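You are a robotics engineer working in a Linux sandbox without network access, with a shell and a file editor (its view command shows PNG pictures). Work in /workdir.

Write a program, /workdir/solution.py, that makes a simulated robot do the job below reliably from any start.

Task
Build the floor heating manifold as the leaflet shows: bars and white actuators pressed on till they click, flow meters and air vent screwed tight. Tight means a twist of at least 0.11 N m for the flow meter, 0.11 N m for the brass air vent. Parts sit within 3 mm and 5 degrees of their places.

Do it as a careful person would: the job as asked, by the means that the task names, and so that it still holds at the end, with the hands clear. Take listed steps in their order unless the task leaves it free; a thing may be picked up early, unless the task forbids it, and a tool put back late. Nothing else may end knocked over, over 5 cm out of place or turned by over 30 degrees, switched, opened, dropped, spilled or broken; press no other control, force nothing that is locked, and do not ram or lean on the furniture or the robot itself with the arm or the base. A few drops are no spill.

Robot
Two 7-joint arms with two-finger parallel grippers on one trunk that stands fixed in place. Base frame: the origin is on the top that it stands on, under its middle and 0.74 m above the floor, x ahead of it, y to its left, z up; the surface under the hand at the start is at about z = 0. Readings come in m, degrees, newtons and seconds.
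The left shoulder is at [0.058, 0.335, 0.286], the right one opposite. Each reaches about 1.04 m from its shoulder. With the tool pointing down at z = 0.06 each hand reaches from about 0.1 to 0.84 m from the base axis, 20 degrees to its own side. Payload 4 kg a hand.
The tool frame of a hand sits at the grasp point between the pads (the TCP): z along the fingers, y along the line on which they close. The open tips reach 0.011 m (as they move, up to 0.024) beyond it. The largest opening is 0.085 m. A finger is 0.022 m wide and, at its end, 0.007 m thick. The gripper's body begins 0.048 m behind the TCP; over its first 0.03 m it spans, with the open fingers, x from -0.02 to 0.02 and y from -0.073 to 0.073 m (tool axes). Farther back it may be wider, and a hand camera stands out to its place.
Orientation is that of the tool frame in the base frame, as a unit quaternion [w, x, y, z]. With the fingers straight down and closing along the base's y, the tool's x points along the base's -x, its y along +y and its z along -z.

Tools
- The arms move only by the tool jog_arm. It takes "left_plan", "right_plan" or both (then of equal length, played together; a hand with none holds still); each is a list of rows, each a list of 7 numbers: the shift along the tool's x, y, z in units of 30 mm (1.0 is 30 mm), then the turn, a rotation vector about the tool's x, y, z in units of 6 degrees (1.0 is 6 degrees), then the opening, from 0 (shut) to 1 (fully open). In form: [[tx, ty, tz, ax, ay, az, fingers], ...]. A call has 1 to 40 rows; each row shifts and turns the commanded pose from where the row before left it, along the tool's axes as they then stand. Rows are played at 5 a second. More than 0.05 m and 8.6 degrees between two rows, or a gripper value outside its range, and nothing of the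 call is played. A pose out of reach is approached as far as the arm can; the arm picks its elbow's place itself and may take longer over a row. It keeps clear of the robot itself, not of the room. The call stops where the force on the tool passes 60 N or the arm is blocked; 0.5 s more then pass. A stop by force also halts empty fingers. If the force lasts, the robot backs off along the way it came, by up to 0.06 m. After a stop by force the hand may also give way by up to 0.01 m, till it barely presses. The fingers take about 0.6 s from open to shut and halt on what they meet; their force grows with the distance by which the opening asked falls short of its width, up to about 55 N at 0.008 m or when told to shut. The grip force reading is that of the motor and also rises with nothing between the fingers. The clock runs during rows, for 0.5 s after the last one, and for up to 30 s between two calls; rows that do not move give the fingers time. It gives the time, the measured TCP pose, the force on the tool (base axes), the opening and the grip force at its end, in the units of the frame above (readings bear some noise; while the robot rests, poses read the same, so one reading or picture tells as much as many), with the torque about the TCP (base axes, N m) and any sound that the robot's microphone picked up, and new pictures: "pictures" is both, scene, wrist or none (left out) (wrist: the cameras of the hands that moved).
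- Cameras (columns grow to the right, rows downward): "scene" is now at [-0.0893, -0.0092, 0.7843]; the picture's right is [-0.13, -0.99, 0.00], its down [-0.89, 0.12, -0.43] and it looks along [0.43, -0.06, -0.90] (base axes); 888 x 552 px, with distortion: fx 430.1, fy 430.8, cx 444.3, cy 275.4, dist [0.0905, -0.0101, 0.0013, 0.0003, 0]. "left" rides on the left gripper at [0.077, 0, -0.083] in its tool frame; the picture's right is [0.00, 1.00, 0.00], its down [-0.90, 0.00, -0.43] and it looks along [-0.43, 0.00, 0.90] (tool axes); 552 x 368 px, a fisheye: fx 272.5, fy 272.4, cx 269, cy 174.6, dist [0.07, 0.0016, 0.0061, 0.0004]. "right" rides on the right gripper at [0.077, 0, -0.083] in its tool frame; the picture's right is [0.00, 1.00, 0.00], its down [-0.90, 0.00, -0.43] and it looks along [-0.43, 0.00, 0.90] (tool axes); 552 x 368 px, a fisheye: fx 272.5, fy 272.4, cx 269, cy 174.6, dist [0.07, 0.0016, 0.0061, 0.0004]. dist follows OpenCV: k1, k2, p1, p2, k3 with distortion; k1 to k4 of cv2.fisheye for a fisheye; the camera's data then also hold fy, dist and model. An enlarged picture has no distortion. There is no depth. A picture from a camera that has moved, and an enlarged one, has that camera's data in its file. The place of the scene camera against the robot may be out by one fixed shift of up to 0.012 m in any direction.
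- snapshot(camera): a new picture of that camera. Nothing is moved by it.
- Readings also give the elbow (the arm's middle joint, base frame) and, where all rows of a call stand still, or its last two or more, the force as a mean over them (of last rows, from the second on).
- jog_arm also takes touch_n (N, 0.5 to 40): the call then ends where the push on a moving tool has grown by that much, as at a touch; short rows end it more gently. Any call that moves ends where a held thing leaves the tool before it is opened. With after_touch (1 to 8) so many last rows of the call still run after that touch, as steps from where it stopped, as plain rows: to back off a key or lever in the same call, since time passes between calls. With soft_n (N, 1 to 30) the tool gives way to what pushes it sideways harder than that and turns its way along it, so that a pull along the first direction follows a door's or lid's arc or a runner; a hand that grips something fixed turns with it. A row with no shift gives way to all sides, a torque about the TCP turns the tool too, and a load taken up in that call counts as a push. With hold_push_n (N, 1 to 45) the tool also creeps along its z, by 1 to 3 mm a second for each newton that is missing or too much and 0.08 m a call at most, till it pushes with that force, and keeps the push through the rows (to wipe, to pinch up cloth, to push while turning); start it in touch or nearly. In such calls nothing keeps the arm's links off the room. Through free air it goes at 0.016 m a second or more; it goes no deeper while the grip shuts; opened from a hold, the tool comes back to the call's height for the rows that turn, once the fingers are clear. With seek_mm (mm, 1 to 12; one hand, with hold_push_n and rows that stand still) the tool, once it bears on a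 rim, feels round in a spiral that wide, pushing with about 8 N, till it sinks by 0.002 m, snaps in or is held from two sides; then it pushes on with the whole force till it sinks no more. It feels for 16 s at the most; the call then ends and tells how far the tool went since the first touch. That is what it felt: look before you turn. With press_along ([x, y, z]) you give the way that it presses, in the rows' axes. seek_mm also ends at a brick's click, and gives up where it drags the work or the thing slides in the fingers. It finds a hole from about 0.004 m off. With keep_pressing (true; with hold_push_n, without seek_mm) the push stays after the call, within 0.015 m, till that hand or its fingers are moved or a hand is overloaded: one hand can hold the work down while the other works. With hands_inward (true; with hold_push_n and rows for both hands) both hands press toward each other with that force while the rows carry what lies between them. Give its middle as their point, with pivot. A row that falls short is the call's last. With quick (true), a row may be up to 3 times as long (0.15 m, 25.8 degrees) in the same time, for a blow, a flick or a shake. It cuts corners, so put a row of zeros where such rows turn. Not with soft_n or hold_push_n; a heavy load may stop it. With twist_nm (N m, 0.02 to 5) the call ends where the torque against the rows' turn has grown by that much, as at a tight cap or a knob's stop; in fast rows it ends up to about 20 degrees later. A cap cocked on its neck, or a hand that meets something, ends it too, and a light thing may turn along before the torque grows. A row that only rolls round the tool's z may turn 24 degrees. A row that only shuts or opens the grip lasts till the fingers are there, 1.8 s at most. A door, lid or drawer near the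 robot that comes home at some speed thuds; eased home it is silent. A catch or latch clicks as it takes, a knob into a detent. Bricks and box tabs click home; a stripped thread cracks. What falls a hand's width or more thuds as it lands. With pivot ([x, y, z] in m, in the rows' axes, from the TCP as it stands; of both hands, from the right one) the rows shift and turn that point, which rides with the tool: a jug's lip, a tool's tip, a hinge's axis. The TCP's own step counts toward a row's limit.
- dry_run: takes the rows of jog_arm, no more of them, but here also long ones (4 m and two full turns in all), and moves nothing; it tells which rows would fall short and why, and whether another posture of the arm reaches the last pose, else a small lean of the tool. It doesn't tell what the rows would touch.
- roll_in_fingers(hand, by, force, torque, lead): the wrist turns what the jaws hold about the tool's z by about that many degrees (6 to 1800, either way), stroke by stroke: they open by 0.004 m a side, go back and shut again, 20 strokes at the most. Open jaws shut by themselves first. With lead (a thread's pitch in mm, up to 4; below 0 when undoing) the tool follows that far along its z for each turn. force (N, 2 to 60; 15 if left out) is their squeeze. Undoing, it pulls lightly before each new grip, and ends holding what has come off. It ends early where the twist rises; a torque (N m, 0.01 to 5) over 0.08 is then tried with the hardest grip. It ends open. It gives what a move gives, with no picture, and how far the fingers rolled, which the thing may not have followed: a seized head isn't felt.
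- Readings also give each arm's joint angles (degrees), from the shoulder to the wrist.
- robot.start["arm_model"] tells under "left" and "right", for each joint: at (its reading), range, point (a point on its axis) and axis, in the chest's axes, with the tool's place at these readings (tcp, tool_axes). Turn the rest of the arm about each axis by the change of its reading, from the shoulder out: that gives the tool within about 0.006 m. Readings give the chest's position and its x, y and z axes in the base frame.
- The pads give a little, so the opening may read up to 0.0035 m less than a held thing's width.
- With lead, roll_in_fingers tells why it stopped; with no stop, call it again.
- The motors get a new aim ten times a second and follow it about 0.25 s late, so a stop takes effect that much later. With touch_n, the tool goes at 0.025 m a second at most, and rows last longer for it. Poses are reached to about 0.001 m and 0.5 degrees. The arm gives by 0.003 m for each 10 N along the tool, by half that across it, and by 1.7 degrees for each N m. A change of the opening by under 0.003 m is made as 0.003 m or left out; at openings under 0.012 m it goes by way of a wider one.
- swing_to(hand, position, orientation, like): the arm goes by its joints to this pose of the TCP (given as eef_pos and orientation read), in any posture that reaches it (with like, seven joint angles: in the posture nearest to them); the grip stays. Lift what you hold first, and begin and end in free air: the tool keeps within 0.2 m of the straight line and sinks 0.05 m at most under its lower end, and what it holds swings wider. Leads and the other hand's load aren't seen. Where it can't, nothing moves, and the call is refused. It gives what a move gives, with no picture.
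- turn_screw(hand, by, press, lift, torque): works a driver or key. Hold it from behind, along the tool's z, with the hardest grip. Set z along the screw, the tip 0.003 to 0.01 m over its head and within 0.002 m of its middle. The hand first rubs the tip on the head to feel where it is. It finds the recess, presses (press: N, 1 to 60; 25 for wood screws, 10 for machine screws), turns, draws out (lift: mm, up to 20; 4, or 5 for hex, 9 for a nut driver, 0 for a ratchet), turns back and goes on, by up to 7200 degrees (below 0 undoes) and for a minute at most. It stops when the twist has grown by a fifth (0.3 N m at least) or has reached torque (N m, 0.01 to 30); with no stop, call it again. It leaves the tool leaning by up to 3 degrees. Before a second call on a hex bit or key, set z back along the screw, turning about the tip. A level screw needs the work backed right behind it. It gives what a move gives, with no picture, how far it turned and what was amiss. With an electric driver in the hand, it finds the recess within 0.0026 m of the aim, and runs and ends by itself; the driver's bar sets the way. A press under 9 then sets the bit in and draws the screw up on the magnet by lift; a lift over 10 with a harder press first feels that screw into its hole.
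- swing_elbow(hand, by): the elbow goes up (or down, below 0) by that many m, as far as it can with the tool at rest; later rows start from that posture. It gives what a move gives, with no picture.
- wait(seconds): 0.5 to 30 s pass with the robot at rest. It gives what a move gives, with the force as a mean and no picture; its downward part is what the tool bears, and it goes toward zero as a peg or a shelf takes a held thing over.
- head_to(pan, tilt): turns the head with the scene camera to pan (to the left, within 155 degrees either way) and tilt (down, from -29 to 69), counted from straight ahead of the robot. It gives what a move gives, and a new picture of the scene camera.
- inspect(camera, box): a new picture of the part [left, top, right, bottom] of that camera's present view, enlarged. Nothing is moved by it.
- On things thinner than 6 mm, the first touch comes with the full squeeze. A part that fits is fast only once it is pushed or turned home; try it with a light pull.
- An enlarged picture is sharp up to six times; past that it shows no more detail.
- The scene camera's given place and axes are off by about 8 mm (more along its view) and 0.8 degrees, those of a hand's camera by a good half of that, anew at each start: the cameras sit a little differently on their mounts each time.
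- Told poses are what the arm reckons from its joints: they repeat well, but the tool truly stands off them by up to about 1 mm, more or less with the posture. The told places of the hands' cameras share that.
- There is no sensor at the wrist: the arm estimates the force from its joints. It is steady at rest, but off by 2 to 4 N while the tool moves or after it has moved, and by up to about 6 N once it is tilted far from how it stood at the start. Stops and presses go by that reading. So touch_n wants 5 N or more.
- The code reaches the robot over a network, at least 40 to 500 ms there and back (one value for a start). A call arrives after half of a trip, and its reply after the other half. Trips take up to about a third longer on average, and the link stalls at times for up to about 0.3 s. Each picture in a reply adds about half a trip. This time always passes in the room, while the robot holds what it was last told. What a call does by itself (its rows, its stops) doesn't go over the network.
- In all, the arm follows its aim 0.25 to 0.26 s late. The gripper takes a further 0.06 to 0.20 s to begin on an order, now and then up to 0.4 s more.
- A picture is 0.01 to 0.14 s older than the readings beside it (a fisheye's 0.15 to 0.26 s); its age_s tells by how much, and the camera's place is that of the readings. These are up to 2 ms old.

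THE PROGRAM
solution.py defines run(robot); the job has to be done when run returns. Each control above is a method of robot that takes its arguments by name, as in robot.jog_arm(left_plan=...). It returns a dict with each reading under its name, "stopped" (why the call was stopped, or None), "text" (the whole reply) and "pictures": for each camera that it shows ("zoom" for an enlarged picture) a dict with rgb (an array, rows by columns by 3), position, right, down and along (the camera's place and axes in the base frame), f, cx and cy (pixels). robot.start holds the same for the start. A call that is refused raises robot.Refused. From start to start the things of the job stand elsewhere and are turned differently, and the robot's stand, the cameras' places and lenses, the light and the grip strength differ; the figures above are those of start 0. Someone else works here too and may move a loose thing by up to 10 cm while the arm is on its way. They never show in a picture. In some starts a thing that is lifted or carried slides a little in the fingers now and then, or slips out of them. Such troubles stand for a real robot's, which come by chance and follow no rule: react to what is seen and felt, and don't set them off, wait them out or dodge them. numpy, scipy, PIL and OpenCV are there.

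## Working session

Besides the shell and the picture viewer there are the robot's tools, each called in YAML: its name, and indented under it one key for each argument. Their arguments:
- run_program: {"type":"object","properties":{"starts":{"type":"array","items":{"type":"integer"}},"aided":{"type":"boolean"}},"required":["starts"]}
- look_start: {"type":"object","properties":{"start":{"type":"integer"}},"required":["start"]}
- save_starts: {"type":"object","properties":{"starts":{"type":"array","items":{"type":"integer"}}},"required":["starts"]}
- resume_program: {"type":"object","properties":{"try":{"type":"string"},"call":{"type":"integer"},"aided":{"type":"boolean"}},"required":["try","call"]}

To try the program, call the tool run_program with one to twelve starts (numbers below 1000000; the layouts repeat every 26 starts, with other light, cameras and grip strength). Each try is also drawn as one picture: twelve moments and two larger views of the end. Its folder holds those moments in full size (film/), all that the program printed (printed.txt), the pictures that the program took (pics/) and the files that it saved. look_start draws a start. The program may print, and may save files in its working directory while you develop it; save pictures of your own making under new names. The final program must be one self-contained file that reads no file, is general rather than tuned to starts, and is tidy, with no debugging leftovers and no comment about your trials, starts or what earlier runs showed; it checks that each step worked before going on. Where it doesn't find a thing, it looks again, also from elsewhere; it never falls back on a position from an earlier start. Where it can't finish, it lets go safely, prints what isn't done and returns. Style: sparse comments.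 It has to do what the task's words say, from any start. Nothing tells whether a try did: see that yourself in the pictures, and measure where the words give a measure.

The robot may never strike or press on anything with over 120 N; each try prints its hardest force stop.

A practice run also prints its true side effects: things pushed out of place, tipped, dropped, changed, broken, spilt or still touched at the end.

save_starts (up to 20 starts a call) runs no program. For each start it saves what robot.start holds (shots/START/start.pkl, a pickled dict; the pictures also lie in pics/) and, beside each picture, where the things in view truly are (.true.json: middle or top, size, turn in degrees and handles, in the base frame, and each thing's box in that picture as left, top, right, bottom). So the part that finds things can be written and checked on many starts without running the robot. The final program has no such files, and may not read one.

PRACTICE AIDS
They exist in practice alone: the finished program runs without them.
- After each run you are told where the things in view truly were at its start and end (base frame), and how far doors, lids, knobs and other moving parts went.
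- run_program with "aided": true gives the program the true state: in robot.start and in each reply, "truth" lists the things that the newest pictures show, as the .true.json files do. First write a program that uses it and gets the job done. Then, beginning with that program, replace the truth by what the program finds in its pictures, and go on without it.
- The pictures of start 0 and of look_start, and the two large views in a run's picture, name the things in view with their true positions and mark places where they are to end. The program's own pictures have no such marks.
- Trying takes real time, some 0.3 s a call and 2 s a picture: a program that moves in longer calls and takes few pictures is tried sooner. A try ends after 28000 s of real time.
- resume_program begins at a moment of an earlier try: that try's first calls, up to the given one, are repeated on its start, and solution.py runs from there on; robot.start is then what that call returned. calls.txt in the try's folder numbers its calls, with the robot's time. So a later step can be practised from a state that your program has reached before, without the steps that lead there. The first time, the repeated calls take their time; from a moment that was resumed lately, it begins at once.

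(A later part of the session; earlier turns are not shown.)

```bash
cd /workdir && ls dev tmp runs | head -100 && cat dev/p1_geom.py dev/p2_arm.py dev/p3_shapes.py
```

```text
dev:
base0.py
dims.py
dims2.py
dims3.py
dims4.py
exp1.py
exp2.py
exp3.py
exp4.py
explore.py
kin_check.py
lib.py
mklay.py
old_shapes.py
p1_geom.py
p2_arm.py
p3_shapes.py
p4_vision.py
p5_plan.py
t1.py
t2.py
t3.py
t4.py
tri.py

runs:
003_start10
004_start0
005_start0
006_start0
007_start0
008_start0
009_start0
010_start0
011_start0
012_start0

tmp:
a.png
b.png
cal005.pkl
cal005b.pkl
lay0.pkl
lay1.pkl
lay13.pkl
lay14.pkl
lay15.pkl
lay16.pkl
lay17.pkl
lay18.pkl
lay19.pkl
lay2.pkl
lay20.pkl
lay21.pkl
lay22.pkl
lay23.pkl
lay24.pkl
lay25.pkl
lay3.pkl
lay4.pkl
lay5.pkl
lay6.pkl
lay7.pkl
lay8.pkl
lay9.pkl
m.png
m2.png
mont.py
pr.sh
sm.py
spot0.txt
spot1.txt
spot13.txt
spot14.txt
spot15.txt
spot16.txt
spot17.txt
spot18.txt
spot19.txt
spot2.txt
spot20.txt
spot21.txt
spot22.txt
spot23.txt
spot24.txt
spot25.txt
spot3.txt
spot4.txt
spot5.txt
spot6.txt
spot7.txt
spot8.txt
spot9.txt
import functools
import itertools

import cv2
import numpy as np
from scipy.spatial.transform import Rotation

MM = 0.001
EX, EY, EZ = np.eye(3)


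def unit(v):
    v = np.asarray(v, float)
    return v / np.maximum(np.linalg.norm(v, axis=-1, keepdims=True), 1e-12)


def rotation(vector):
    return cv2.Rodrigues(np.asarray(vector, float))[0]


def turn(axis, degrees):
    return rotation(unit(axis) * np.radians(degrees))


def pose(p=(0, 0, 0), R=None):
    T = np.eye(4)
    T[:3, 3] = p
    if R is not None:
        T[:3, :3] = R
    return T


def turned(axis, degrees):
    return pose(R=turn(axis, degrees))


def inverse(T):
    return pose(-T[:3, :3].T @ T[:3, 3], T[:3, :3].T)


def apply(T, X):
    return np.asarray(X, float) @ T[:3, :3].T + T[:3, 3]


def twist(v):
    return pose(v[:3], rotation(v[3:6]))


def rotvec(R):
    return Rotation.from_matrix(R[:3, :3]).as_rotvec()


def angle(a, b):
    return float(np.degrees(np.arccos(np.clip(unit(a) @ unit(b), -1, 1))))


def frame(z, y):
    z = unit(z)
    x = unit(np.cross(y, z))
    return np.column_stack([x, np.cross(z, x), z])


def gap(A, B):
    return np.linalg.norm(A[:3, 3] - B[:3, 3]), np.degrees(np.linalg.norm(rotvec(A[:3, :3].T @ B[:3, :3])))


# ---------------------------------------------------------------- kinematics

def about(axis, radians):
    K = np.cross(np.eye(3), axis)
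    s, c = np.sin(radians)[:, None, None], np.cos(radians)[:, None, None]
    return np.eye(3) + s * K + (1 - c) * (K @ K)


def zyz(R, branch):
    b = branch * np.arccos(np.clip(R[:, 2, 2], -1, 1))
    a = np.arctan2(branch * R[:, 1, 2], branch * R[:, 0, 2])
    rest = (about(EZ, a) @ about(EY, b)).transpose(0, 2, 1) @ R
    return np.column_stack([a, b, np.arctan2(rest[:, 1, 0], rest[:, 0, 0])])


class Arm:
    """Forward and inverse kinematics of one arm; joint angles in degrees, any number of postures at once."""

    def __init__(self, model, chest):
        self.lo, self.hi = np.array(model['range'], float).T
        self.points, self.axes = apply(chest, model['point']), unit(model['axis']) @ chest[:3, :3].T
        axes = np.array(model['tool_axes'], float)
        self.tool = chest @ pose(model['tcp'], frame(axes[2], axes[1]))
        points, axes, tool = self.chain(-np.array([model['at']], float))
        self.points, self.axes, self.tool = points[0], axes[0], tool[0]
        self.signs = np.sign(self.axes[:, 1] + self.axes[:, 2])
        self.shoulder = np.array([*self.points[0, :2], self.points[1, 2]])
        heights = [*self.points[[1, 3, 5], 2], self.tool[2, 3]]
        self.upper, self.fore, self.hand = np.diff(heights)

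    def chain(self, Q):
        Q = np.radians(Q)
        R, t = np.tile(np.eye(3), (len(Q), 1, 1)), np.zeros((len(Q), 3))
        points, axes = [], []
        for i in range(7):
            points.append(R @ self.points[i] + t)
            axes.append(R @ self.axes[i])
            R = R @ about(self.axes[i], Q[:, i])
            t = points[-1] - R @ self.points[i]
        T = np.tile(np.eye(4), (len(Q), 1, 1))
        T[:, :3, :3], T[:, :3, 3] = R, t
        return np.stack(points, 1), np.stack(axes, 1), T @ self.tool

    def fk(self, q):
        return self.chain(np.array([q], float))[2][0]

    def track(self, Q, goals, rounds=5):
        """Least joint motion from Q to the goal poses, and whether each got there."""
        goals = np.broadcast_to(goals, (len(Q), 4, 4))
        for _ in range(rounds + 1):
            points, axes, T = self.chain(Q)
            spin = Rotation.from_matrix(goals[:, :3, :3] @ T[:, :3, :3].transpose(0, 2, 1)).as_rotvec()
            error = np.hstack([goals[:, :3, 3] - T[:, :3, 3], 0.3 * spin])
            J = np.concatenate([np.cross(axes, T[:, None, :3, 3] - points), 0.3 * axes], 2)
            step = J @ np.linalg.solve(J.transpose(0, 2, 1) @ J + 1e-5 * np.eye(6), error[..., None])
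            Q = Q + np.clip(np.degrees(step[..., 0]), -15, 15)
        return Q, np.linalg.norm(error, axis=1) < 3e-4

    def room(self, Q):
        return np.minimum(Q - self.lo, self.hi - Q).min(-1)

    def postures(self, goals, swivels=(0, 12, -12, 25, -25, 42, -42, 60, -60)):
        """Postures that reach the goal poses: the index of the goal, the joint angles and a measure of strain."""
        goals = np.array(goals).reshape(-1, 4, 4)
        index, swivel, shoulder, wrist = (a.ravel() for a in np.meshgrid(
            np.arange(len(goals)), np.radians(swivels), (1, -1), (1, -1), indexing='ij'))
        reach = goals[index, :3, 3] - self.hand * goals[index, :3, 2] - self.shoulder
        d, u = np.linalg.norm(reach, axis=1), unit(reach)
        side = unit(np.cross(EZ, u))
        up = np.cos(swivel)[:, None] * np.cross(u, side) + np.sin(swivel)[:, None] * side
        lift = np.arccos(np.clip((self.upper ** 2 + d * d - self.fore ** 2) / (2 * self.upper * d), -1, 1))
        bend = np.arccos(np.clip((d * d - self.upper ** 2 - self.fore ** 2) / (2 * self.upper * self.fore), -1, 1))
        z, y = np.cos(lift)[:, None] * u + np.sin(lift)[:, None] * up, np.cross(up, u)
        upper = np.stack([np.cross(y, z), y, z], 2)
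        hand = (upper @ about(EY, bend)).transpose(0, 2, 1) @ goals[index, :3, :3] @ self.tool[:3, :3].T
        Q = np.degrees(np.column_stack([zyz(upper, shoulder), bend, zyz(hand, wrist)])) * self.signs
        keep = (bend > 0.2) & (self.room(Q) > -4) & (np.abs(Q[:, [0, 2]]) < 150).all(1)
        if not keep.any():
            return index[keep], Q[keep], swivel[keep]
        index, swivel = index[keep], swivel[keep]
        Q, reached = self.track(Q[keep], goals[index])
        strain = (np.degrees(swivel) / 45) ** 2 + (Q[:, 2] / 90) ** 2 + (Q[:, 4] / 130) ** 2 + 0.5 * (Q[:, 5] < 0)
        strain += (np.maximum(0, 1 - np.minimum(Q - self.lo, self.hi - Q) / 20) ** 2).sum(1)
        strain += np.maximum(0, 1 - np.abs(Q[:, 5]) / 20)
        keep = reached & (self.room(Q) > 2.5)
        return index[keep], Q[keep], strain[keep]

    def joints(self, Q):
        """The foot, shoulder, elbow, wrist and flange of each posture, and the tool's pose."""
        points, _, T = self.chain(Q)
        foot = np.broadcast_to(self.shoulder * [1, 1, 0], (len(Q), 3))
        return np.stack([foot, points[:, 1], points[:, 3], points[:, 5], T[:, :3, 3] - 0.19 * T[:, :3, 2]], 1), T


# ---------------------------------------------------------------- shapes (sizes in mm)

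RED, BLUE, BRASS, WOOD, WHITE, DARK, NONE, STEEL, GREY, GLASS, HOLE, ROBOT = range(12)
AXES = {'x': frame(EX, EY), 'y': frame(EY, EZ), 'z': np.eye(3)}


class Box:
    def __init__(self, colour, x, y, z, within=np.eye(4)):
        lo, hi = np.sort(np.array([x, y, z], float) * MM).T
        self.colour, self.T, self.half = colour, within @ pose((lo + hi) / 2), (hi - lo) / 2
        self.size = np.linalg.norm(self.half)

    def hit(self, o, d):
        d = np.where(np.abs(d) < 1e-12, 1e-12, d)
        a, b = (-self.half - o) / d, (self.half - o) / d
        near, far = np.minimum(a, b).max(1), np.maximum(a, b).min(1)
        return np.where((near < far) & (near > 0), near, np.inf)

    def distance(self, X):
        out = np.abs(X) - self.half
        return np.linalg.norm(np.maximum(out, 0), axis=1) + np.minimum(out.max(1), 0)

    def skin(self, step):
        grid = np.meshgrid(*(np.linspace(-1, 1, int(np.ceil(2 * h / step)) + 1) for h in self.half))
        P = np.stack(grid, -1).reshape(-1, 3)
        return P[np.abs(P).max(1) == 1] * self.half

    def edges(self, eye, step):
        points, tangents = [], []
        for k in range(3):
            n = int(round(2 * self.half[k] / step + 0.2))
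            for a, b in itertools.product((-1, 1), repeat=2):
                P = np.empty((n, 3))
                P[:, k], P[:, k - 1], P[:, k - 2] = (2 * np.arange(n) + 1) / max(n, 1) - 1, a, b
                points.append(P * self.half)
                tangents.append(np.tile(np.eye(3)[k], (n, 1)))
        return np.vstack(points), np.vstack(tangents)


class Round:
    """A cylinder, or a cone if it is given two radii."""

    def __init__(self, colour, radius, span, at=(0, 0, 0), axis='z', within=np.eye(4)):
        self.colour = colour
        self.T = within @ pose(np.array(at) * MM, AXES[axis]) @ pose(EZ * np.mean(span) * MM)
        self.ends = np.broadcast_to(radius, 2) * MM
        self.radius, self.half = self.ends.mean(), (span[1] - span[0]) * MM / 2
        self.slope = (self.ends[1] - self.radius) / self.half
        self.size = np.hypot(self.ends.max(), self.half)

    def hit(self, o, d):
        k = self.slope
        r = self.radius + k * o[2]
        a = d[:, 0] ** 2 + d[:, 1] ** 2 - (k * d[:, 2]) ** 2
        b = o[0] * d[:, 0] + o[1] * d[:, 1] - k * r * d[:, 2]
        disc = b * b - a * (o[0] ** 2 + o[1] ** 2 - r * r)
        t = (-b - np.sqrt(np.maximum(disc, 0))) / np.where(np.abs(a) < 1e-12, 1e-12, a)
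        best = np.where((disc > 0) & (t > 0) & (np.abs(o[2] + t * d[:, 2]) <= self.half), t, np.inf)
        for z, r in zip((-self.half, self.half), self.ends):
            t = (z - o[2]) / np.where(np.abs(d[:, 2]) < 1e-12, 1e-12, d[:, 2])
            inside = (o[0] + t * d[:, 0]) ** 2 + (o[1] + t * d[:, 1]) ** 2 < r * r
            best = np.where(inside & (t > 0), np.minimum(t, best), best)
        return best

    def distance(self, X):
        side, end = np.hypot(X[:, 0], X[:, 1]) - self.ends.max(), np.abs(X[:, 2]) - self.half
        return np.hypot(np.maximum(side, 0), np.maximum(end, 0)) + np.minimum(np.maximum(side, end), 0)

    def ring(self, z, step):
        r = self.radius + self.slope * z
        a = np.linspace(0, 2 * np.pi, max(8, int(2 * np.pi * r / step)), endpoint=False)
        return np.column_stack([r * np.cos(a), r * np.sin(a), np.full(len(a), z)])

    def skin(self, step):
        return np.vstack([self.ring(z, step) for z in np.linspace(-self.half, self.half, int(2 * self.half / step) + 2)])

    def edges(self, eye, step):
        points = [self.ring(z, step) for z in (-self.half, self.half)]
        tangents = [unit(np.cross(EZ, P)) for P in points]
        c = (self.radius + self.slope * eye[2]) / max(np.hypot(eye[0], eye[1]), 1e-9)
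        n = max(1, int(round(2 * self.half / step)))
        z = ((2 * np.arange(n)[:, None] + 1) / n - 1) * self.half
        for a in np.arctan2(eye[1], eye[0]) + np.array([-1, 1]) * np.arccos(np.clip(c, -1, 1)):
            out = np.array([np.cos(a), np.sin(a), 0])
            points.append(self.radius * out + z * (self.slope * out + EZ))
            tangents.append(np.tile(unit(self.slope * out + EZ), (n, 1)))
        return np.vstack(points), np.vstack(tangents)


def skin(solids, step):
    return np.vstack([apply(solid.T, solid.skin(step)) for solid in solids])


def cast(bodies, eye, rays):
    """Distance and colour of what each ray meets first; bodies are pairs of solids and a pose."""
    depth, colour = np.full(len(rays), np.inf), np.full(len(rays), NONE)
    for solids, T in bodies:
        for solid in solids:
            S = T @ solid.T
            to = S[:3, 3] - eye
            near = np.flatnonzero(to @ to - np.maximum(rays @ to, 0) ** 2 < solid.size ** 2)
            if len(near):
                t = solid.hit(-to @ S[:3, :3], rays[near] @ S[:3, :3])
                first = t < depth[near]
                depth[near[first]], colour[near[first]] = t[first], solid.colour
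    return depth, colour


def outline(solids, T, eye, step, others=()):
    """Visible points where the colour changes: their places, the directions across, and the colours on both sides."""
    points, tangents = [], []
    for solid in solids:
        S = T @ solid.T
        P, D = solid.edges(apply(inverse(S), eye), step)
        points.append(apply(S, P))
        tangents.append(D @ S[:3, :3].T)
    P = np.vstack(points)
    across = unit(np.cross(P - eye, np.vstack(tangents)))
    rays = unit(P + np.array([0, 0.25, -0.25])[:, None, None] * MM * across - eye).reshape(-1, 3)
    depth, colour = (a.reshape(3, -1) for a in cast([(solids, T)], eye, rays))
    reach = np.linalg.norm(P - eye, axis=1)
    keep = (depth[0] > reach - 1.2 * MM) & (colour[1] != colour[2]) & (P[:, 2] > 1.5 * MM)
    if others:
        rays = unit(P + np.array([1.5, -1.5])[:, None, None] * MM * across - eye).reshape(-1, 3)
        keep &= cast(others, eye, rays)[0].reshape(2, -1).min(0) > reach
    return P[keep], across[keep], colour[1:, keep]


class Kind:
    """A sort of thing: its solids, the ways it can rest on a flat top, and where its telling colours sit."""

    def __init__(self, name, solids, rests, spots, area, step, widths=(0, 0), spins=False):
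        self.name, self.solids, self.area, self.spins = name, solids, area, spins
        self.step, self.width, self.top_width = np.array([step, *widths]) * MM
        self.skin = skin(solids, max(self.step, 6 * MM))
        self.middle = (self.skin.min(0) + self.skin.max(0)) / 2
        self.size = np.linalg.norm(self.skin - self.middle, axis=1).max()
        self.spots = [(colour, np.array(at) * MM) for colour, at in spots]
        self.rests = [pose(-EZ * apply(T, skin(solids, 4 * MM))[:, 2].min()) @ T for T in rests]


def board_solids():
    solids = [Box(WOOD, (-95, 95), (-150, 150), (0, 12))]
    for y in (-79, 79):
        solids.append(Box(STEEL, (-88, 88), (y - 7, y + 7), (12, 15)))
    for x, colour in ((47, RED), (-47, BLUE)):
        for y in (-50, 0, 50):
            solids += [Round(BRASS, 14, (12, 30), (x, y, 0)), Round(HOLE, 11.25, (30, 30.05), (x, y, 0))]
        for y in ((-86.3, -71.7), (71.7, 86.3)):
            solids += [Box(colour, (x - 20.3, x + 20.3), y, (15, 33)), Box(colour, (x - 20.3, x - 16), y, (33, 54)),
                       Box(colour, (x + 16, x + 20.3), y, (33, 54))]
    return solids


def bar_kind(name, colour, tops):
    span = (-89, 119)
    solids = [Box(STEEL, span, (-15, 15), (-12, 12)), Box(STEEL, span, (-12, 12), (-15, 15)), *tops,
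              *(Round(STEEL, 3, span, (0, y, z), 'x') for y in (-12, 12) for z in (-12, 12)),
              *(Round(BRASS, 10.5, (-29, -15), (x, 0, 0)) for x in (-50, 0, 50)),
              Round(BRASS, 12, (-129, -89), axis='x'), Round(colour, 5.3, (-20, 20), (-109, 0, 26), 'y')]
    rests = [turned(EX, 80), turned(EX, -80), np.eye(4)]
    return Kind(name, solids, rests, [(colour, (-109, 0, 26))], 350, 5, (30, 30))


def small_kind(name, solids, tilt, spot, area, widths):
    return Kind(name, solids, [turned(EY, tilt), np.eye(4)], [spot], area, 2.5, widths, spins=True)


LEAN = turned(EY, 28)
BOARD = Kind('board', board_solids(), [np.eye(4)], [(BLUE, (-47, y, 38)) for y in (-79, 79)], 800, 6)
LEAFLET = Kind('leaflet', [Box(WHITE, (0, 2), (-210, 210), (0, 297), LEAN), Box(WOOD, (-0.2, 0), (-197, -57), (15, 110), LEAN)],
               [np.eye(4)], [(WOOD, apply(LEAN, [0, -127, 62]))], 7000, 10)
RED_BAR = bar_kind('red bar', RED, [Round(BRASS, 7.7, (15, 22.4), (x, 0, 0)) for x in (-50, 0, 50, 100)])
BLUE_BAR = bar_kind('blue bar', BLUE, [Round(GREY, 12, (15, 23), (x, 0, 0)) for x in (-50, 0, 50)])
METER = small_kind('flow meter', [Round(BRASS, 12, (0, 10)), Round(RED, 12.5, (10, 24)), Round(GLASS, 8, (24, 58))],
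                   97.5, (RED, (0, 0, 17)), 350, (25, 16))
VENT = small_kind('air vent', [Round(BRASS, 11.25, (0, 10)), Round(BRASS, (11.25, 14.4), (10, 12)), Round(BRASS, 14.4, (12, 41)),
                               Round(BRASS, 15.3, (41, 46)), Round(DARK, 5, (46, 55))], 88, (BRASS, (0, 0, 25)), 1100, (28.8, 30.8))
ACTUATOR = small_kind('actuator', [Round(DARK, 18, (0, 12.5)), Round(WHITE, (18, 20), (12.5, 14.5)), Round(WHITE, 20, (14.5, 44)),
                                   Round(WHITE, (20, 16), (44, 48)), Round(BLUE, 10, (48, 52))], 90, (WHITE, (0, 0, 30)), 1200, (40, 40))
PARTS = (RED_BAR, BLUE_BAR, METER, VENT, ACTUATOR)


def tips(width):
    """How far the finger tips reach beyond the TCP at this opening."""
    return np.sqrt(0.05715 ** 2 - (width / 2 - 0.0049) ** 2) - 0.03205


@functools.lru_cache(None)
def hand_solids(width_mm):
    w, tip = width_mm / 2, tips(width_mm * MM) / MM
    solids = [Box(ROBOT, (-20, 20), (-30, 30), (-70, -48)), Box(ROBOT, (-21, 21), (-70, 70), (-98, -70)),
              Round(ROBOT, 38, (-190, -98)), Box(ROBOT, (62, 101), (-15, 15), (-116, -79)),
              Box(ROBOT, (35, 83), (-47, 47), (-163, -137)), Box(ROBOT, (-56, -30), (-22, 22), (-121, -79))]
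    for s in (-1, 1):
        solids += [Box(ROBOT, (-11, 11), (s * w, s * (w + 7)), (tip - 38, tip)),
                   Box(ROBOT, (-8, 8), (s * (w + 7), s * (w + 14)), (tip - 40, tip - 5)),
                   Box(ROBOT, (-19, 19), (s * w, s * (w + 14)), (-52, tip - 39)),
                   Box(ROBOT, (-14, 14), (s * (w + 14), s * (w + 36)), (tip - 60, tip - 41)),
                   Box(ROBOT, (-14, 14), (s * min(w + 25, 50), s * max(w + 36, 68)), (-72, tip - 58))]
    return solids


def limb(a, b, radius):
    return Round(ROBOT, radius, (-0.7 * radius, np.linalg.norm(b - a) / MM + 0.7 * radius), within=pose(a, frame(b - a, [0.3, 1, 0.1])))


def mast_solids(pan):
    spin = turned(EZ, pan)
    return [Round(ROBOT, 48, (0, 90)), Box(ROBOT, (-100, 80), (-32, 32), (85, 115), spin),
            limb(*apply(spin, [[0, 0, 0.11], [-0.11, 0, 0.55]]), 26)]
```

```bash
cd /workdir && cat dev/p4_vision.py
```

```text
# ---------------------------------------------------------------- pictures

def ramp(x, zero, one):
    return np.clip((x - zero) / (one - zero), 0, 1)


def sample(image, uv):
    flat = uv.reshape(len(uv), -1, 2).astype(np.float32)
    values = cv2.remap(image, flat, None, cv2.INTER_LINEAR, borderMode=cv2.BORDER_REPLICATE)
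    return values.reshape(*uv.shape[:-1], *image.shape[2:])


class View:
    """One picture with its lens and its pose, and how much each pixel looks like each telling colour."""

    def __init__(self, picture, correction=np.eye(4), robot=()):
        self.T = pose(picture['position'], frame(picture['along'], picture['down'])) @ correction
        self.f = np.array([picture['f'], picture.get('fy', picture['f'])])
        self.centre = np.array([picture['cx'], picture['cy']])
        self.model, self.dist, self.robot = picture.get('model'), picture.get('dist'), list(robot)
        rgb = cv2.GaussianBlur(np.asarray(picture['rgb'], np.float32), (0, 0), 0.7)
        self.shape = rgb.shape[:2]
        few = rgb[::4, ::4].reshape(-1, 3)
        plain = few[(few.min(1) > 0.7 * few.max(1)) & (few.max(1) > 50)]
        self.rgb = rgb / (np.median(plain, 0) if len(plain) else np.full(3, 128, np.float32))
        self.log = np.log(self.rgb + 0.25)
        hue, saturation, value = cv2.split(cv2.cvtColor(self.rgb, cv2.COLOR_RGB2HSV))
        saturation *= value / (value + 0.04)
        grey = ramp(saturation, 0.25, 0.15)
        light = self.rgb.mean(2)
        small = cv2.resize(np.where((grey > 0.5) & (light > 0.5), light, 1), None, fx=1 / 8, fy=1 / 8, interpolation=cv2.INTER_AREA)
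        window = 2 * int(min(self.f[0] / 60, 60)) + 1
        around = cv2.medianBlur(np.clip(small * 100, 0, 255).astype(np.uint8), window)
        light = light / cv2.resize(around.astype(np.float32) / 100, self.shape[::-1])

        def tint(middle, spread, least):
            return ramp(np.abs((hue - middle + 180) % 360 - 180), spread + 8, spread) * ramp(saturation, least - 0.15, least)

        yellow = tint(42, 14, 0.38)
        self.colours = np.stack([tint(358, 10, 0.5), tint(218, 18, 0.45), yellow, yellow, grey * ramp(light, 1.06, 1.22),
                                 ramp(saturation, 0.45, 0.3) * ramp(light, 0.85, 0.6), 0 * grey])
        self.saturation = saturation

    @property
    def eye(self):
        return self.T[:3, 3]

    def bend(self, x):
        r2 = (x * x).sum(-1, keepdims=True)
        if self.model == 'fisheye':
            r = np.sqrt(r2) + 1e-12
            t = np.arctan(r)
            return x / r * t * np.polyval([*self.dist[::-1], 1], t * t)
        if self.model:
            k1, k2, p1, p2, k3 = self.dist
            a, b, r2 = x[..., :1], x[..., 1:], np.minimum(r2, 3)
            skew = np.concatenate([2 * p1 * a * b + p2 * (r2 + 2 * a * a), p1 * (r2 + 2 * b * b) + 2 * p2 * a * b], -1)
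            return x * np.polyval([k3, k2, k1, 1], r2) + skew
        return x

    def project(self, X, T=None):
        c = apply(inverse(self.T if T is None else T), X)
        return self.bend(c[..., :2] / np.maximum(c[..., 2:], 1e-3)) * self.f + self.centre

    def rays(self, uv):
        seen = (np.asarray(uv, float) - self.centre) / self.f
        x = seen.copy()
        for _ in range(25 if self.model else 0):
            x += seen - self.bend(x)
        return unit(np.concatenate([x, np.ones_like(x[..., :1])], -1) @ self.T[:3, :3].T)

    def at_height(self, uv, z):
        rays = self.rays(uv)
        return self.eye + rays * (z - self.eye[2]) / np.minimum(rays[..., 2:], -1e-3)

    def shows(self, uv, margin=2):
        return (uv > margin).all(-1) & (uv < np.array(self.shape[::-1]) - margin - 1).all(-1)

    def pixel(self, point):
        """The width of a pixel at that point, in m."""
        return np.linalg.norm(point - self.eye) / self.f[0]

    def normals(self, P, across):
        uv = self.project(P)
        along = unit(self.project(P + 1e-4 * np.cross(across, unit(P - self.eye))) - uv)
        normal = along[:, ::-1] * [1, -1]
        return uv, normal * np.sign(((self.project(P + 1e-4 * across) - uv) * normal).sum(1, keepdims=True))

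    def cover(self, bodies, grow):
        mask = np.zeros(self.shape, np.uint8)
        for solids, T in bodies:
            for solid in solids:
                S = T @ solid.T
                P = solid.skin(max(solid.size / 4, 5 * MM))
                P = apply(S, P + grow * np.sign(P))
                P = P[unit(P - self.eye) @ self.T[:3, 2] > 0.3]
                if len(P) > 2:
                    cv2.fillConvexPoly(mask, cv2.convexHull(np.round(self.project(P)).astype(np.int32)), 1)
        return mask > 0

    def contrast(self, uv, normal, sides, depth):
        """For each outline point: how well the colours on its two sides match, and its telling colours."""
        first, second = np.minimum(sides, NONE)
        like = np.where(first == WOOD, BRASS, first) == np.where(second == WOOD, BRASS, second)
        H, W = self.shape
        step = (normal * depth).reshape(len(uv), *[1] * (uv.ndim - 2), 2)
        a, b = (np.clip(np.round(uv + s * step), 0, [W - 1, H - 1]).astype(int) for s in (1, -1))
        a, b = (p[..., 1] * W + p[..., 0] for p in (a, b))
        maps = self.colours.reshape(len(self.colours), -1)
        first, second = (c.reshape(len(uv), *[1] * (uv.ndim - 2)) for c in (first, second))
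        match = np.stack([maps[first, a] - maps[first, b], maps[second, b] - maps[second, a]])
        return match, np.where(like, NONE, np.stack([first.ravel(), second.ravel()]))

    def slope(self, uv, normal, width):
        step = (normal * width).reshape(len(uv), *[1] * (uv.ndim - 2), 2)
        return np.linalg.norm(sample(self.log, uv + step) - sample(self.log, uv - step), axis=-1)


def judge(view, P, across, sides, shifts, depth):
    """How well the picture bears out an outline at each of the shifts (pixels), from 0 to 1."""
    uv, normal = view.normals(P, across)
    seen = view.shows(uv + shifts.mean(0))
    if seen.sum() < 12:
        return np.zeros(len(shifts))
    uv, normal = uv[seen, None] + shifts, normal[seen]
    depth = max(1.0, depth / view.pixel(P.mean(0)))
    match, colours = view.contrast(uv, normal, sides[:, seen], depth)
    edge = view.slope(uv, normal, depth) - 0.5 * view.slope(uv, normal[:, ::-1] * [1, -1], depth)
    score, weight = 6 * ramp(edge, 0.03, 0.2).mean(0), 6
    for colour in range(NONE):
        mine = colours == colour
        if mine.any():
            share = min(np.sqrt(mine.sum()), 5) * (0.5 if colour == DARK else 1)
            score, weight = score + share * match[mine].mean(0), weight + share
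    return score / weight * min(1, seen.mean() + 0.3)


def search(view, kind, poses, offsets, depth, others=(), colour=None, best=3):
    """The best few of the poses, each tried at all the offsets."""
    found = []
    for T in poses:
        middle = apply(T, kind.middle)
        marks = outline(kind.solids, T, view.eye, kind.step * 1.5, others)
        if len(marks[0]) > 12 and (colour is None or (marks[2] == colour).any()):
            scores = judge(view, *marks, view.project(middle + offsets) - view.project(middle), depth)
            found.append((scores.max(), pose(offsets[scores.argmax()]) @ T))
    found.sort(key=lambda item: -item[0])
    picks = []
    for score, T in found:
        if len(picks) < best and all(apart(kind, T, other) > 0.3 * kind.size for _, other in picks):
            picks.append((score, T))
    return picks


def apart(kind, A, B):
    """How far the thing's points lie apart at two poses; a round part may spin about its axis."""
    P = np.array([[0, 0, 0], 2 * kind.middle * EZ]) if kind.spins else kind.skin[::9]
    return np.linalg.norm(apply(A, P) - apply(B, P), axis=1).max()


def find_edges(view, kind, T, reach, others):
    P, across, sides = outline(kind.solids, T, view.eye, kind.step * 0.6, [*view.robot, *others])
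    uv, normal = view.normals(P, across)
    seen = view.shows(uv, 4)
    if not seen.any():
        return P[seen], uv[seen], normal[seen]
    P, uv, normal, sides = P[seen], uv[seen], normal[seen], sides[:, seen]
    pixel = view.pixel(P.mean(0))
    reach, width = max(reach / pixel, 1.5), max(0.7, reach / pixel / 12)
    offsets = np.linspace(-reach, reach, 2 * int(2 * reach / width) + 1)
    line = uv[:, None] + offsets[:, None] * normal[:, None]
    along = 2 * width * normal[:, None, ::-1] * [1, -1]
    slope = sum(view.slope(line + k * along, normal, width) for k in (-1, 0, 1)) / 3
    match, _ = view.contrast(line, normal, sides, max(1.5, MM / pixel))
    peak = (slope[:, 1:-1] >= slope[:, :-2]) & (slope[:, 1:-1] > slope[:, 2:]) & (slope[:, 1:-1] > 0.025)
    merit = np.sqrt(slope) * np.exp(1.2 * match.sum(0) - (offsets / reach) ** 2)
    rows, k = np.arange(len(P)), (merit[:, 1:-1] * peak).argmax(1) + 1
    a, b, c = (slope[rows, k + i] for i in (-1, 0, 1))
    offset = offsets[k] + (offsets[1] - offsets[0]) * (c - a) / np.maximum(2 * (2 * b - a - c), 1e-9)
    good = peak.any(1)
    return P[good], (uv + offset[:, None] * normal)[good], normal[good]


def fit(views, kind, T, freedom, reaches, others=(), axes=np.eye(3), lens=np.zeros(6)):
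    """Moves the thing till its outline lies on the edges in the views. freedom and lens give the likely size (mm, degrees)
    of the corrections to its pose and to the camera's. The views' poses are corrected in place."""
    spread = np.concatenate([freedom, lens]) * np.tile(np.repeat([MM, np.radians(1)], 3), 2)
    free = np.flatnonzero(spread)
    centre, cameras, x = pose(apply(T, kind.middle), axes), [view.T for view in views], np.zeros(12)

    def placed(x):
        return centre @ twist(x[:6]) @ inverse(centre) @ T

    for reach in reaches:
        rows, weights, limits = [], [], []
        for view, camera in zip(views, cameras):
            P, uv, normal = find_edges(view, kind, placed(x), reach * MM, others)
            if len(P) < 6:
                continue
            own, pixel = apply(inverse(placed(x)), P), view.pixel(P.mean(0))
            trials = [x, *(x + 0.01 * spread * np.eye(12)[free])]
            misses = np.array([((view.project(apply(placed(y), own), camera @ twist(y[6:])) - uv) * normal).sum(1) for y in trials])
            noise = max(0.25 * MM / pixel, 0.4)
            rows.append(np.vstack([misses[0], (misses[1:] - misses[0]) / 0.01]).T / noise)
            weights.append(np.full(len(P), min(1, 40 / len(P))))
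            limits.append(np.full(len(P), max(1, reach * MM / pixel / noise / 4)))
        if not rows:
            break
        rows, weights, limits = np.vstack(rows), np.concatenate(weights), np.concatenate(limits)
        miss, J, step = rows[:, 0], rows[:, 1:], np.zeros(len(free))
        for _ in range(6):
            w = weights / (limits ** 2 + (miss + J @ step) ** 2)
            step = -np.linalg.solve(J.T @ (w[:, None] * J) + np.eye(len(free)), J.T @ (w * miss) + x[free] / spread[free])
        x[free] += step * spread[free]
        for view, camera in zip(views, cameras):
            view.T = camera @ twist(x[6:])
    return placed(x)


def rate(view, kind, T, others=()):
    """How well the view bears out the thing at this pose, and the share of its outline that can be seen."""
    marks = outline(kind.solids, T, view.eye, kind.step * 0.6, [*view.robot, *others])
    whole = len(outline(kind.solids, T, view.eye, kind.step * 0.6)[0])
    if len(marks[0]) < 12:
        return 0.0, 0.0
    return judge(view, *marks, np.zeros((1, 2)), 0.9 * MM)[0], view.shows(view.project(marks[0])).sum() / whole


def blobs(view, colour, height, area, hidden):
    """Patches of that colour and about that area (mm squared) over the table, the likeliest first."""
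    mask = ((view.colours[colour] > 0.5) & ~hidden).astype(np.uint8)
    _, _, stats, middles = cv2.connectedComponentsWithStats(cv2.morphologyEx(mask, cv2.MORPH_CLOSE, np.ones((3, 3))))
    points = view.at_height(middles, height)
    size = stats[:, 4] * (np.linalg.norm(points - view.eye, axis=1) / view.f[0] / MM) ** 2 / area
    keep = (size > 0.2) & (size < 3) & (np.abs(points[:, 0] - 0.3) < 0.42) & (np.abs(points[:, 1]) < 0.85)
    keep[0] = False
    return middles[keep][np.argsort(np.abs(np.log(size[keep])))]


def grid(reach, step, a=EX, b=EY):
    k = np.arange(-reach, reach + step / 2, step) * MM
    return (k[:, None, None] * a + k[None, :, None] * b).reshape(-1, 3)


def recognise(view, kind, colour, spot, uv, level=0.0):
    """The best resting pose of that kind with its telling spot at that pixel, and its score."""
    slack = max(2.5 * MM, kind.size / 25)
    poses = []
    for rest in kind.rests:
        upright = kind.spins and rest[2, 2] > 0.9
        for yaw in [0] if upright else np.linspace(0, 360, int(2.2 * kind.size / slack) + 1, endpoint=False):
            T = pose(EZ * level) @ turned(EZ, yaw) @ rest
            at = apply(T, spot)
            poses.append(pose(view.at_height(uv, at[2]) - at) @ T)
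    best = 0.0, None
    for score, T in search(view, kind, poses, grid(3 * slack / MM, slack / MM), slack, colour=colour):
        if score > 0.15:
            T = fit([view], kind, T, [10, 10, 0, 0, 0, 10], slack / MM * np.array([2.5, 2, 1.2, 0.7]))
            best = max(best, (rate(view, kind, T)[0], T), key=lambda item: item[0])
    return best


def left_edge(view):
    """The y of the table's left edge, the nearest long line that runs straight ahead; None if there is none."""
    x, y = np.meshgrid(np.arange(-0.05, 0.68, 0.005), np.arange(0.33, 0.85, 0.002))
    hidden = view.cover(view.robot, 8 * MM)
    steps = []
    for slant in np.radians([-1.5, -0.75, 0, 0.75, 1.5]):
        uv = view.project(np.stack([x, y + slant * (x - 0.3), 0 * x], -1))
        seen = view.shows(uv) & (sample(hidden.astype(np.float32), uv) == 0)
        colour, seen = sample(view.log, uv), seen[6:] & seen[:-6]
        change = colour[6:] - colour[:-6]
        change = np.concatenate([change[..., 1:2], 3 * (change[..., :1] - change[..., 2:])], -1)
        steps.append([np.linalg.norm(np.median(row[ok], 0)) if ok.sum() > 40 else 0 for row, ok in zip(change, seen)])
    steps = np.max(steps, 0)
    if steps.max() < 0.04:
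        return None
    first = np.argmax(steps > max(0.04, 0.4 * steps.max()))
    return y[3 + first + steps[first:first + 8].argmax(), 0]
```

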